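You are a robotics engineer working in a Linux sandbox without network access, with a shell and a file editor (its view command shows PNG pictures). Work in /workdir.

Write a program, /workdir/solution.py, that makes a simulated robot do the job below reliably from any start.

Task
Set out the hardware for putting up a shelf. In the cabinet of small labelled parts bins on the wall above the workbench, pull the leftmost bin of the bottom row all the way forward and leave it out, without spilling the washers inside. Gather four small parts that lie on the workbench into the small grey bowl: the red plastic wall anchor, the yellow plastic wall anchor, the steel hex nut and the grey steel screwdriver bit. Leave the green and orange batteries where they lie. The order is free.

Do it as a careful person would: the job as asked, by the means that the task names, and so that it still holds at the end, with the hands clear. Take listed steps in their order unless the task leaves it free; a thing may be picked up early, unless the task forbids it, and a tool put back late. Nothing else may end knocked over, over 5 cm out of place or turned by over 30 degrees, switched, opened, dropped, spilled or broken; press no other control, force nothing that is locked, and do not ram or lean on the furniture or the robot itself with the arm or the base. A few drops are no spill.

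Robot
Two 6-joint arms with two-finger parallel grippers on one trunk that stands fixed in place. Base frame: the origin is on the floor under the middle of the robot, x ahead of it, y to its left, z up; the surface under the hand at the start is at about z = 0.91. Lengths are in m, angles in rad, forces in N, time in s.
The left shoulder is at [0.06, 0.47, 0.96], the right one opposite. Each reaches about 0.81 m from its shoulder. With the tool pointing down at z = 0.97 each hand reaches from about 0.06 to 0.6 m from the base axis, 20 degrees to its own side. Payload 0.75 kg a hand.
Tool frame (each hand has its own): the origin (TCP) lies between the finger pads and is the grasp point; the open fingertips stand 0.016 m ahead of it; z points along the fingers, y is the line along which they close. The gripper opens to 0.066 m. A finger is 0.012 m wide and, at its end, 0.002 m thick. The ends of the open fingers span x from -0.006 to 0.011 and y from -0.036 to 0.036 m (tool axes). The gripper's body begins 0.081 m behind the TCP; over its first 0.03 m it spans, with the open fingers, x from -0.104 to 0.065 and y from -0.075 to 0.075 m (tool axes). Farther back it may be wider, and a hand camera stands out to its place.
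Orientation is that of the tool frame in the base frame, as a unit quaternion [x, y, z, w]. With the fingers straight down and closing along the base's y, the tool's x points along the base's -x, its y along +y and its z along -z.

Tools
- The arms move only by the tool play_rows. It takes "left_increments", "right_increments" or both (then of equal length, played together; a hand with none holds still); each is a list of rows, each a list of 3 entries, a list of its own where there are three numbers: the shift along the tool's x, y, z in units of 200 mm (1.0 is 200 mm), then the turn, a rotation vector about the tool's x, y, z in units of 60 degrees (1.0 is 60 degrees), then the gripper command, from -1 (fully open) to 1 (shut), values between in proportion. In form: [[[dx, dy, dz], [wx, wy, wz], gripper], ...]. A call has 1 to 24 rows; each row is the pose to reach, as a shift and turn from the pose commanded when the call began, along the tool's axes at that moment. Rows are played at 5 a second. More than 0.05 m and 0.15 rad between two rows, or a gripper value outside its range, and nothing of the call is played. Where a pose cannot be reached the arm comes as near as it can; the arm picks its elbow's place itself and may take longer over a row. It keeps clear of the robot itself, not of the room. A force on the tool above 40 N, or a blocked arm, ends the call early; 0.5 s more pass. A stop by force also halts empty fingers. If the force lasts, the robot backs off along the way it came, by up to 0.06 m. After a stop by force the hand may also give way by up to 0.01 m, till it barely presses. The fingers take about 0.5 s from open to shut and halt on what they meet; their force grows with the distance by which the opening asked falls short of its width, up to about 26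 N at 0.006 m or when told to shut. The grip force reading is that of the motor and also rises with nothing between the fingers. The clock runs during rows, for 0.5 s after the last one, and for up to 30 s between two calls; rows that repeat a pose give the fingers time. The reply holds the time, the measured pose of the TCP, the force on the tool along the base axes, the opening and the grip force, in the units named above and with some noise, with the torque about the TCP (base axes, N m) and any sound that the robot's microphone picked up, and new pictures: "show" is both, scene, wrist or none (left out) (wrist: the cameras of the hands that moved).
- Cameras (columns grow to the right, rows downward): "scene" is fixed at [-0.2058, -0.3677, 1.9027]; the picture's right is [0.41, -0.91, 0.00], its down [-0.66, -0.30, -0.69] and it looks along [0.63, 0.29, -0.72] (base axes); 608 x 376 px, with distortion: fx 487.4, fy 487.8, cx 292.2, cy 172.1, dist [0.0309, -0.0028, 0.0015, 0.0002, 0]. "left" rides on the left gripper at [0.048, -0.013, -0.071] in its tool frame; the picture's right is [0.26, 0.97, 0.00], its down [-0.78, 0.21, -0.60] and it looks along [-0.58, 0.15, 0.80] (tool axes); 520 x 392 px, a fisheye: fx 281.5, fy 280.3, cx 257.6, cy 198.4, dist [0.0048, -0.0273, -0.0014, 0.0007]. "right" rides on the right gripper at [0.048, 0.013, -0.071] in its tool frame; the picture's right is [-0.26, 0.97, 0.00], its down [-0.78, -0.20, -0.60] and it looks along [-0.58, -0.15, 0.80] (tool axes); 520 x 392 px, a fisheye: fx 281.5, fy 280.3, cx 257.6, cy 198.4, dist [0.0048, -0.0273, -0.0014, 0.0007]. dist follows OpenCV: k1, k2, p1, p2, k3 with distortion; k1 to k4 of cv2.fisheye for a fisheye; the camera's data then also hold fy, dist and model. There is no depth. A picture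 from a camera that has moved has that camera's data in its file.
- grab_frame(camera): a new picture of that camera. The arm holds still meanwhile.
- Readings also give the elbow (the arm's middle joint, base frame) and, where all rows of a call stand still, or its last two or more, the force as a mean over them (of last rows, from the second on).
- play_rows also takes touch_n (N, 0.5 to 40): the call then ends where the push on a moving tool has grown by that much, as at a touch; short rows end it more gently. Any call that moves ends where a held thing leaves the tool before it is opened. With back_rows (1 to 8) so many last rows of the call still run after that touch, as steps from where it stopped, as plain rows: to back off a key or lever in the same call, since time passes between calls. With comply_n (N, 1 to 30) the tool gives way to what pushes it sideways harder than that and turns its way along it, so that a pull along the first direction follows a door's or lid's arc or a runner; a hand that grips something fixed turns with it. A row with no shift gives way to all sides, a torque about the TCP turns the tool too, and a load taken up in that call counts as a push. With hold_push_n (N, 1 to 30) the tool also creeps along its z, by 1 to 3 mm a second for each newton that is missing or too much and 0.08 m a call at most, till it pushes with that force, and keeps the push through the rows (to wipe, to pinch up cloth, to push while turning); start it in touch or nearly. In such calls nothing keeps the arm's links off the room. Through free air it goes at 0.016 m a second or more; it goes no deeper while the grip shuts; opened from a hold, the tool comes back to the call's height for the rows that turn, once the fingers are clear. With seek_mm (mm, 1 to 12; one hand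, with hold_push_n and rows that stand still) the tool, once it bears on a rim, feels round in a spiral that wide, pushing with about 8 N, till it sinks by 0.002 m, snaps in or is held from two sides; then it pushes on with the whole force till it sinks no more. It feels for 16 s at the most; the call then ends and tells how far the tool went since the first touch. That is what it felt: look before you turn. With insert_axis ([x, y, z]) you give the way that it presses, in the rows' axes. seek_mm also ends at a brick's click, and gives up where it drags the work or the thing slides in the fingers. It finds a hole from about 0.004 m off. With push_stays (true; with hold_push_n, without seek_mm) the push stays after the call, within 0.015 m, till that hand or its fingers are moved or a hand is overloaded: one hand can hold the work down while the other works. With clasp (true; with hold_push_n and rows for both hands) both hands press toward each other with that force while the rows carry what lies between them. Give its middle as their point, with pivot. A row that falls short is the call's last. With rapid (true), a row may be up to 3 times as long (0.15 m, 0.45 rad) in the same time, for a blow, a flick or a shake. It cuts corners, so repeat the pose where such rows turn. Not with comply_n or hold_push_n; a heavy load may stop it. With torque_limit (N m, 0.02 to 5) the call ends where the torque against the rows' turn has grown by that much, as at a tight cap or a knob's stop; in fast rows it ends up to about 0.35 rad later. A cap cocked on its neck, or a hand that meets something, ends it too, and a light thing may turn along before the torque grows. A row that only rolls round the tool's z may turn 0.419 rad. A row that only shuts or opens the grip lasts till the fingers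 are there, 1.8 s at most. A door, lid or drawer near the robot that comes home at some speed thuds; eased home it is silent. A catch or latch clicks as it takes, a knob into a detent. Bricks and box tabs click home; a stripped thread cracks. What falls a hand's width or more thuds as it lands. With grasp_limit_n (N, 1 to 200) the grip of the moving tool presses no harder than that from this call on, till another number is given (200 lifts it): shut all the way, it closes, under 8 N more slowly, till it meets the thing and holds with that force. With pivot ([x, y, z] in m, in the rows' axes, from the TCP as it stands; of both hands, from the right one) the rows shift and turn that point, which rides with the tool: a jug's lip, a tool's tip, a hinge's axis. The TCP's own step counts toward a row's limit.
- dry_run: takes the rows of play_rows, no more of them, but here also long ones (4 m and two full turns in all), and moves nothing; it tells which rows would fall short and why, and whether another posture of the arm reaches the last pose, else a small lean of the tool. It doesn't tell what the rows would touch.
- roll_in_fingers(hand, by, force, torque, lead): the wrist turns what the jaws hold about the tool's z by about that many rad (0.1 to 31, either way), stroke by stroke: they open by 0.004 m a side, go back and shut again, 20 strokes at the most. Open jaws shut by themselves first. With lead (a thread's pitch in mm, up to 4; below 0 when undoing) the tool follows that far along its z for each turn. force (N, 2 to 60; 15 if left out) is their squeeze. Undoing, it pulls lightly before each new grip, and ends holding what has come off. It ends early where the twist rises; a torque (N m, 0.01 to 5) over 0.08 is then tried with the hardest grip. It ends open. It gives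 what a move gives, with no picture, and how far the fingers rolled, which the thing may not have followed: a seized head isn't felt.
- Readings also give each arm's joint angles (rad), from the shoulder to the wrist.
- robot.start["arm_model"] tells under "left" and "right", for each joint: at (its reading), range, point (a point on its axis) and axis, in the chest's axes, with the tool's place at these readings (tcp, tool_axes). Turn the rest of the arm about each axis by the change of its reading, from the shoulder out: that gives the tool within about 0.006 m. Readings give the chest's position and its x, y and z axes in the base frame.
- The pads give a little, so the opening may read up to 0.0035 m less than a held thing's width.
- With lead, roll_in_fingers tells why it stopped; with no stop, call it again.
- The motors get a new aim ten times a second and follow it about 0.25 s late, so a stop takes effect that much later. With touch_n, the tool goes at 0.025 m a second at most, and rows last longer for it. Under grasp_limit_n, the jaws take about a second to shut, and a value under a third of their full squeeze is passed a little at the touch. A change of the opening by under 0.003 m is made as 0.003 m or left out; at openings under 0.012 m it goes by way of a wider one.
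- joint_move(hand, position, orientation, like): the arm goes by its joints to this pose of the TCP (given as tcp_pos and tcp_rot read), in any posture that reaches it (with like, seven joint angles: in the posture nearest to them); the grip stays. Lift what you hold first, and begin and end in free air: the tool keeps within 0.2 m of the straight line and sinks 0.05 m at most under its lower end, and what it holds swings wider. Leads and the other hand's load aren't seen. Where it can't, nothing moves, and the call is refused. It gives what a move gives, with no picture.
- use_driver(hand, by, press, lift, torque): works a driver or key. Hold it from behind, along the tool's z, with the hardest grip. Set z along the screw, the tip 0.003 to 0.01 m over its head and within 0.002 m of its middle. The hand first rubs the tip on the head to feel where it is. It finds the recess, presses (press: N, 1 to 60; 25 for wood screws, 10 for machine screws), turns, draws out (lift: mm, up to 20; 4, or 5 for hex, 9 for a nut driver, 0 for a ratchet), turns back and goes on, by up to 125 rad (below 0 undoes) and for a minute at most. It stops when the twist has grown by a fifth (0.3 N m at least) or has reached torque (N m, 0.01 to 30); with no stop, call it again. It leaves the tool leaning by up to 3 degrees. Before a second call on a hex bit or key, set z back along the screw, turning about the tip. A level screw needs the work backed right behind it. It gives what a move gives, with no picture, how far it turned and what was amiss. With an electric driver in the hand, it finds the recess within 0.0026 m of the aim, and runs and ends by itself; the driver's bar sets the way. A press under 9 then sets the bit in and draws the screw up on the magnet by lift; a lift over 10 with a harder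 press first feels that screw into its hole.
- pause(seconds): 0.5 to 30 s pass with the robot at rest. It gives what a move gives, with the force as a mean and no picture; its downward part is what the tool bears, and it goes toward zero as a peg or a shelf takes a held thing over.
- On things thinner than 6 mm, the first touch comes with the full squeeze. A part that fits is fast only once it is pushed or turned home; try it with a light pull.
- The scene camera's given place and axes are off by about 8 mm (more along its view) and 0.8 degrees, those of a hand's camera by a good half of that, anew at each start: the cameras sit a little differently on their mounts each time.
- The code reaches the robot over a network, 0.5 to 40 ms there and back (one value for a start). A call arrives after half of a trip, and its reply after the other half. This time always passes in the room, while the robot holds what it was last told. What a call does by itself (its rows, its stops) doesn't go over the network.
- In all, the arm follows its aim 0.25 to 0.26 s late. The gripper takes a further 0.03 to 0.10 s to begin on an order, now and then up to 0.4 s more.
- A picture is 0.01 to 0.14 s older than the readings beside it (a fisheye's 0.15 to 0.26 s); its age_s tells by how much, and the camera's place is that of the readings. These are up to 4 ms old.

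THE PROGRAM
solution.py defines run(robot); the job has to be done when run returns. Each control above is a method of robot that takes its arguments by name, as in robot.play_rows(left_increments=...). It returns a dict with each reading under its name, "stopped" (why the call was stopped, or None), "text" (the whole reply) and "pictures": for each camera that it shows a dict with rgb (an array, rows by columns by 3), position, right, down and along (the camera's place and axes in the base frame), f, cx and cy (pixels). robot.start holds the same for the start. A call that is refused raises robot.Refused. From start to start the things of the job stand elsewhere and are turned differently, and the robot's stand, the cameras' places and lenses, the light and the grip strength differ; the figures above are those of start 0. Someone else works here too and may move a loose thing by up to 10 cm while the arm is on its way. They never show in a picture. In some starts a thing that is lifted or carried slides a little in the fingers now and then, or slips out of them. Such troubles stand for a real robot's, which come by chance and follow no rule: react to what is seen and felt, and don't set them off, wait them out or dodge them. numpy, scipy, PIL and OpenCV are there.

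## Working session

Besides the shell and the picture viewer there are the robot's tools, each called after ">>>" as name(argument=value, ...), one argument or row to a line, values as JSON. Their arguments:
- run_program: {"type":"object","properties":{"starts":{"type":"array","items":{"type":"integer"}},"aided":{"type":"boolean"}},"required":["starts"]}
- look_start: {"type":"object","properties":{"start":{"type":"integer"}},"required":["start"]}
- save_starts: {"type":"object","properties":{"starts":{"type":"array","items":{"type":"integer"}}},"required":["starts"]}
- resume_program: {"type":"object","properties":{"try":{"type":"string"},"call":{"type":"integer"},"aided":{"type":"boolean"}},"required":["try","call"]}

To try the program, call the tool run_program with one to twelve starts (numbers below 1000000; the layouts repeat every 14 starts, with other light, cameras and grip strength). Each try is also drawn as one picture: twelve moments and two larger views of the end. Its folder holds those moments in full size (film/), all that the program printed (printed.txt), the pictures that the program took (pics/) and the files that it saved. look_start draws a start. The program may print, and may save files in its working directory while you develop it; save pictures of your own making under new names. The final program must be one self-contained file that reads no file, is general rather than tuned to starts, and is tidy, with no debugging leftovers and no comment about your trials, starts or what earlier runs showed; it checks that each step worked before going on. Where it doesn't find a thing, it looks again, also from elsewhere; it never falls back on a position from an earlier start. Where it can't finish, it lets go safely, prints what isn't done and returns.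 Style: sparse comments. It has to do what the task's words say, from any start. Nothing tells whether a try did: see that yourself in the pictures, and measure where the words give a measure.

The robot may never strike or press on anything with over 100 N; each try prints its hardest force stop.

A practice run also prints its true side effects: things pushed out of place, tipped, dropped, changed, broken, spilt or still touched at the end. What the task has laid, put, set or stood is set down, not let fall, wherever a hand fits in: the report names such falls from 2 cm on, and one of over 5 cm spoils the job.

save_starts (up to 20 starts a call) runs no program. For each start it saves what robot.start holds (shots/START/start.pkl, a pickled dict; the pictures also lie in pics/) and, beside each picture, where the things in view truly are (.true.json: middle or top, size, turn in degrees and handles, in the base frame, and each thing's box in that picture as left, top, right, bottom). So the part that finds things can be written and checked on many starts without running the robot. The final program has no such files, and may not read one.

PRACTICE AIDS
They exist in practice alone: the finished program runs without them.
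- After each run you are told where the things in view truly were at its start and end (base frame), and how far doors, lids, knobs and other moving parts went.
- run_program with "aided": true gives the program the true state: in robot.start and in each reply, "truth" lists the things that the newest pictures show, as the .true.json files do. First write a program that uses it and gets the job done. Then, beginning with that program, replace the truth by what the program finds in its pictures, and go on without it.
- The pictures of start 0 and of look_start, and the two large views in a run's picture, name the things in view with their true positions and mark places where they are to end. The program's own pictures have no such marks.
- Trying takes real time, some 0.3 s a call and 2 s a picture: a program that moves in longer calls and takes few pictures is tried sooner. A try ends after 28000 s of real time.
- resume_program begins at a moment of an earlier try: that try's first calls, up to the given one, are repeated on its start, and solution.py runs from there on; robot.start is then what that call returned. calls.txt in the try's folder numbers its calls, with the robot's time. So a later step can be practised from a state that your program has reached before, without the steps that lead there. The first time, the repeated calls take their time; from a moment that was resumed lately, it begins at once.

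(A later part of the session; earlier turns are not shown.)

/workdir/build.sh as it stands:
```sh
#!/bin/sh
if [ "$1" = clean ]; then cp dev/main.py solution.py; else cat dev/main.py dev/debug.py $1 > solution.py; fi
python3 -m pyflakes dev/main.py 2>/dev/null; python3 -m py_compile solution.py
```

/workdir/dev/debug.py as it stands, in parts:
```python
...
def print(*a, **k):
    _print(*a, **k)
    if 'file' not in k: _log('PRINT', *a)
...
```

```bash
cd /workdir && awk '{d=$2-p; p=$2; printf "%s:%s%.1f ", $1, ($4=="grab_frame"?"P":""), d}' runs/034_start4108/calls.txt; echo; cmp solution.py runs/034_start4108/solution.py && echo same
```

```text
1:1.4 2:P0.3 3:1.8 4:P0.2 5:1.4 6:P0.3 7:1.4 8:P0.3 9:3.8 10:1.5 11:P0.3 12:1.7 13:P0.3 14:1.4 15:P0.3 16:1.4 17:P0.2 18:3.8 19:16.6 20:P0.3 21:1.2 22:1.2 23:P0.3 24:1.4 25:P0.2 26:1.5 27:0.9 28:1.0 29:0.7 30:0.8 31:0.7 32:0.7 33:0.8 34:P0.3 35:1.4 36:2.1 37:3.6 38:P0.3 39:1.4 40:P0.3 41:1.5 42:1.5 43:0.8 44:0.7 45:0.8 46:0.7 47:1.8 48:2.2 49:1.7 50:P0.3 51:3.5 52:1.1 53:P0.3 54:1.7 55:P0.3 56:1.8 57:1.0 58:0.8 59:1.0 60:0.7 61:0.8 62:0.7 63:0.8 64:P0.2 65:1.7 66:2.1 67:2.8 68:P0.2 69:1.5 70:P0.3 71:1.9 72:1.5 73:0.8 74:0.7 75:0.8 76:0.7 77:0.8 78:0.7 79:1.8 80:2.0 81:1.5 82:3.5 83:4.4 84:P0.3 85:2.7 86:P0.3 87:2.6 88:1.2 89:P0.3 90:2.0 91:P0.3 92:1.8 93:0.9 94:0.8 95:0.8 96:0.8 97:0.7 98:0.8 99:0.7 100:0.8 101:0.7 102:P0.3 103:1.6 104:2.6 105:2.6 106:2.1 107:1.6 108:0.7 109:0.7 110:0.8 111:0.7 112:0.8 113:0.7 114:0.8 115:0.7 116:0.8 117:1.8 118:2.1 119:1.6 120:P0.3 121:2.9 122:1.5 123:P0.3 124:2.0 125:P0.3 126:1.6 127:1.0 128:0.7 129:0.8 130:0.7 131:0.7 132:0.8 133:0.8 134:0.7 135:P0.3 136:1.6 137:2.2 138:2.1 139:P0.3 140:1.3 141:P0.3 142:1.7 143:1.5 144:0.8 145:0.7 146:0.8 147:0.7 148:0.8 149:0.7 150:0.8 151:1.7 152:2.2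 153:2.3 154:P0.3 155:2.6 156:P0.3 157:4.5 158:1.7 159:P0.3 160:1.4 161:P0.3 162:1.6 163:1.0 164:0.7 165:0.8 166:0.7 167:0.8 168:0.7 169:0.8 170:P0.3 171:1.6 172:2.1 173:4.2 174:2.1 175:1.6 176:0.7 177:0.8 178:0.7 179:0.8 180:0.7 181:0.9 182:0.8 183:0.8 184:0.7 185:0.8 186:0.7 187:2.2 188:2.5 189:2.0 190:P0.3 191:2.7 192:1.6 193:P0.3 194:2.0 195:P0.3 196:1.6 197:0.9 198:0.8 199:0.7 200:0.8 201:0.7 202:0.8 203:0.7 204:P0.3 205:1.6 206:2.1 207:2.2 208:P0.3 209:1.1 210:P0.3 211:1.5 212:1.5 213:0.8 214:0.7 215:1.0 216:0.7 217:0.8 218:0.7 219:0.8 220:1.7 221:2.2 222:1.6 223:4.9 224:1.7 225:P0.3 226:1.8 227:P0.3 228:1.4 229:P0.3 230:1.3 231:P0.3 232:3.8 233:1.4 234:P0.2 235:1.8 236:P0.3 237:1.4 238:P0.3 239:1.3 240:P0.3 241:3.8 242:18.4 243:P0.3 244:2.6 245:P0.2 246:2.8 247:P0.3 248:2.0 249:P0.2 250:2.0 251:1.2 252:1.0 253:0.7 254:1.3 255:1.2 256:0.7 257:0.8 258:1.4 259:1.3 260:1.4 261:1.3 262:1.3 263:1.4 264:0.7 265:0.8 266:0.7 267:0.8 268:0.8 269:0.8 270:0.7 271:0.8 272:0.7 273:0.8 274:1.1 275:1.4 276:1.7 277:2.0 278:3.5 
same
```

View /workdir/runs/034_start4108/film.png

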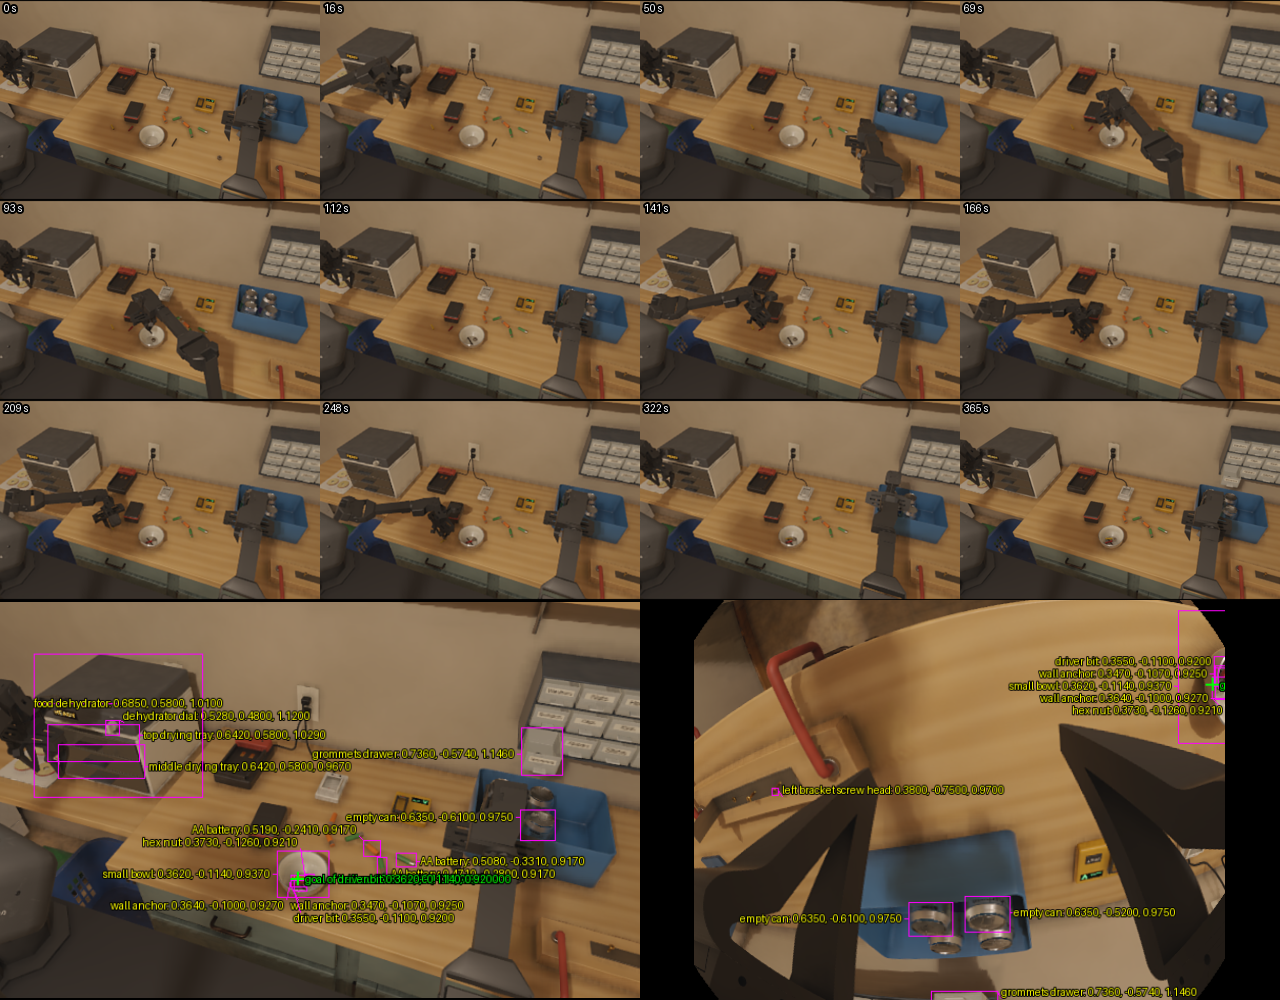

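```bash
cd /workdir && cat > solution.py <<'EOF'
def run(robot):
    print("stopped:", robot.start["stopped"], robot.start["right_tcp_pos"], robot.start["right_opening"])
EOF
```

```text
(no output)
```

>>> resume_program(
  try="034_start4108",
  call=274,
)

```text
start 4108: the program ran to its end; ended at 356 s after 0 calls; force stops 1, the hardest at 40 N; side effects: organizer grommets is still touched; picture: runs/035_start4108/film.png
truly, at the start (base frame, m): grommets drawer middle [0.826, -0.574, 1.146], slid to 0.0 (shut 0.0, open 0.09); wall anchor middle [0.402, 0.01, 0.914], turned -105.0 degrees; small bowl middle [0.364, -0.116, 0.937], turned -83.0 degrees; wall anchor middle [0.382, 0.101, 0.914], turned 137.0 degrees; hex nut middle [0.378, -0.43, 0.914], turned -85.0 degrees; driver bit middle [0.393, -0.218, 0.914], turned -99.0 degrees; dehydrator dial middle [0.528, 0.48, 1.12], turned to 0.0 degrees (shut 0.0, open 120.0); left bracket screw head middle [0.38, -0.75, 0.97], turned to 0.0 degrees (shut 0.0, open 360.0); AA battery middle [0.508, -0.331, 0.917], turned -16.0 degrees; AA battery middle [0.471, -0.28, 0.917], turned -66.0 degrees; top drying tray middle [0.642, 0.58, 1.029], slid to 0.0 (shut 0.0, open 0.2); empty can middle [0.635, -0.52, 0.975], turned -110.0 degrees; AA battery middle [0.519, -0.241, 0.917], turned 147.0 degrees; empty can middle [0.635, -0.61, 0.975], turned 30.0 degrees; middle drying tray middle [0.642, 0.58, 0.967], slid to 0.0 (shut 0.0, open 0.2); food dehydrator middle [0.685, 0.58, 1.01], turned -90.0 degrees
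truly, at the end (base frame, m): grommets drawer middle [0.736, -0.574, 1.146], slid to 0.09 (shut 0.0, open 0.09); wall anchor middle [0.347, -0.107, 0.925], turned -163.0 degrees; small bowl middle [0.362, -0.114, 0.937], turned -79.0 degrees; wall anchor middle [0.364, -0.1, 0.927], turned -131.0 degrees; hex nut middle [0.373, -0.126, 0.921], turned -36.0 degrees; driver bit middle [0.355, -0.11, 0.92], turned -37.0 degrees; empty can middle [0.635, -0.61, 0.975], turned 30.0 degrees; bumpers drawer middle [0.826, -0.574, 1.209], slid to 0.0 (shut 0.0, open 0.09); empty can middle [0.635, -0.52, 0.975], turned -110.0 degrees; spacers drawer middle [0.826, -0.652, 1.146], slid to 0.0 (shut 0.0, open 0.09); empty can middle [0.725, -0.61, 0.975], turned -40.0 degrees; empty can middle [0.725, -0.52, 0.975], turned -180.0 degrees; caps drawer middle [0.826, -0.652, 1.209], slid to 0.0 (shut 0.0, open 0.09); recycling crate middle [0.68, -0.61, 0.97], turned -90.0 degrees; washers drawer middle [0.826, -0.574, 1.271], slid to 0.0 (shut 0.0, open 0.09); nuts drawer middle [0.826, -0.652, 1.271], slid to 0.0 (shut 0.0, open 0.09)
truly, parts that move: grommets drawer slides from 0 (shut) to 90 (open) mm: 0 at the start, 0 to 90 on the way, 90 at the end; dehydrator dial turns from 0 (shut) to 120 (open) degrees: 0 at the start, 0 to 0 on the way, 0 at the end; left bracket screw head turns from 0 (shut) to 360 (open) degrees: 0 at the start, 0 to 0 on the way, 0 at the end; top drying tray slides from 0 (shut) to 200 (open) mm: 0 at the start, 0 to 0 on the way, 0 at the end; middle drying tray slides from 0 (shut) to 200 (open) mm: 0 at the start, 0 to 0 on the way, 0 at the end; test key slides from 0 (shut) to 2 (open) mm: -0 at the start, -0 to -0 on the way, -0 at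 the end; workbench top drawer slides from 0 (shut) to 420 (open) mm: 0 at the start, 0 to 0 on the way, 0 at the end; bumpers drawer slides from 0 (shut) to 90 (open) mm: 0 at the start, 0 to 0 on the way, 0 at the end
stopped: stopped in row 1 (right hand): the force on the tool passed its limit at 40 N (the readings are from after the stop); the commanded pose is now the measured one [0.6588, -0.5756, 1.1494] 0.0274
```

```bash
cd /workdir && ./build.sh clean && cmp solution.py runs/034_start4113/solution.py && cmp solution.py runs/033_start4100/solution.py && echo "solution.py is the tested version" && cat runs/03[34]_start41*/printed.txt | sort | uniq -c
```

```text
solution.py is the tested version
     14 Done: the four parts are in the bowl and the bin is out.
```

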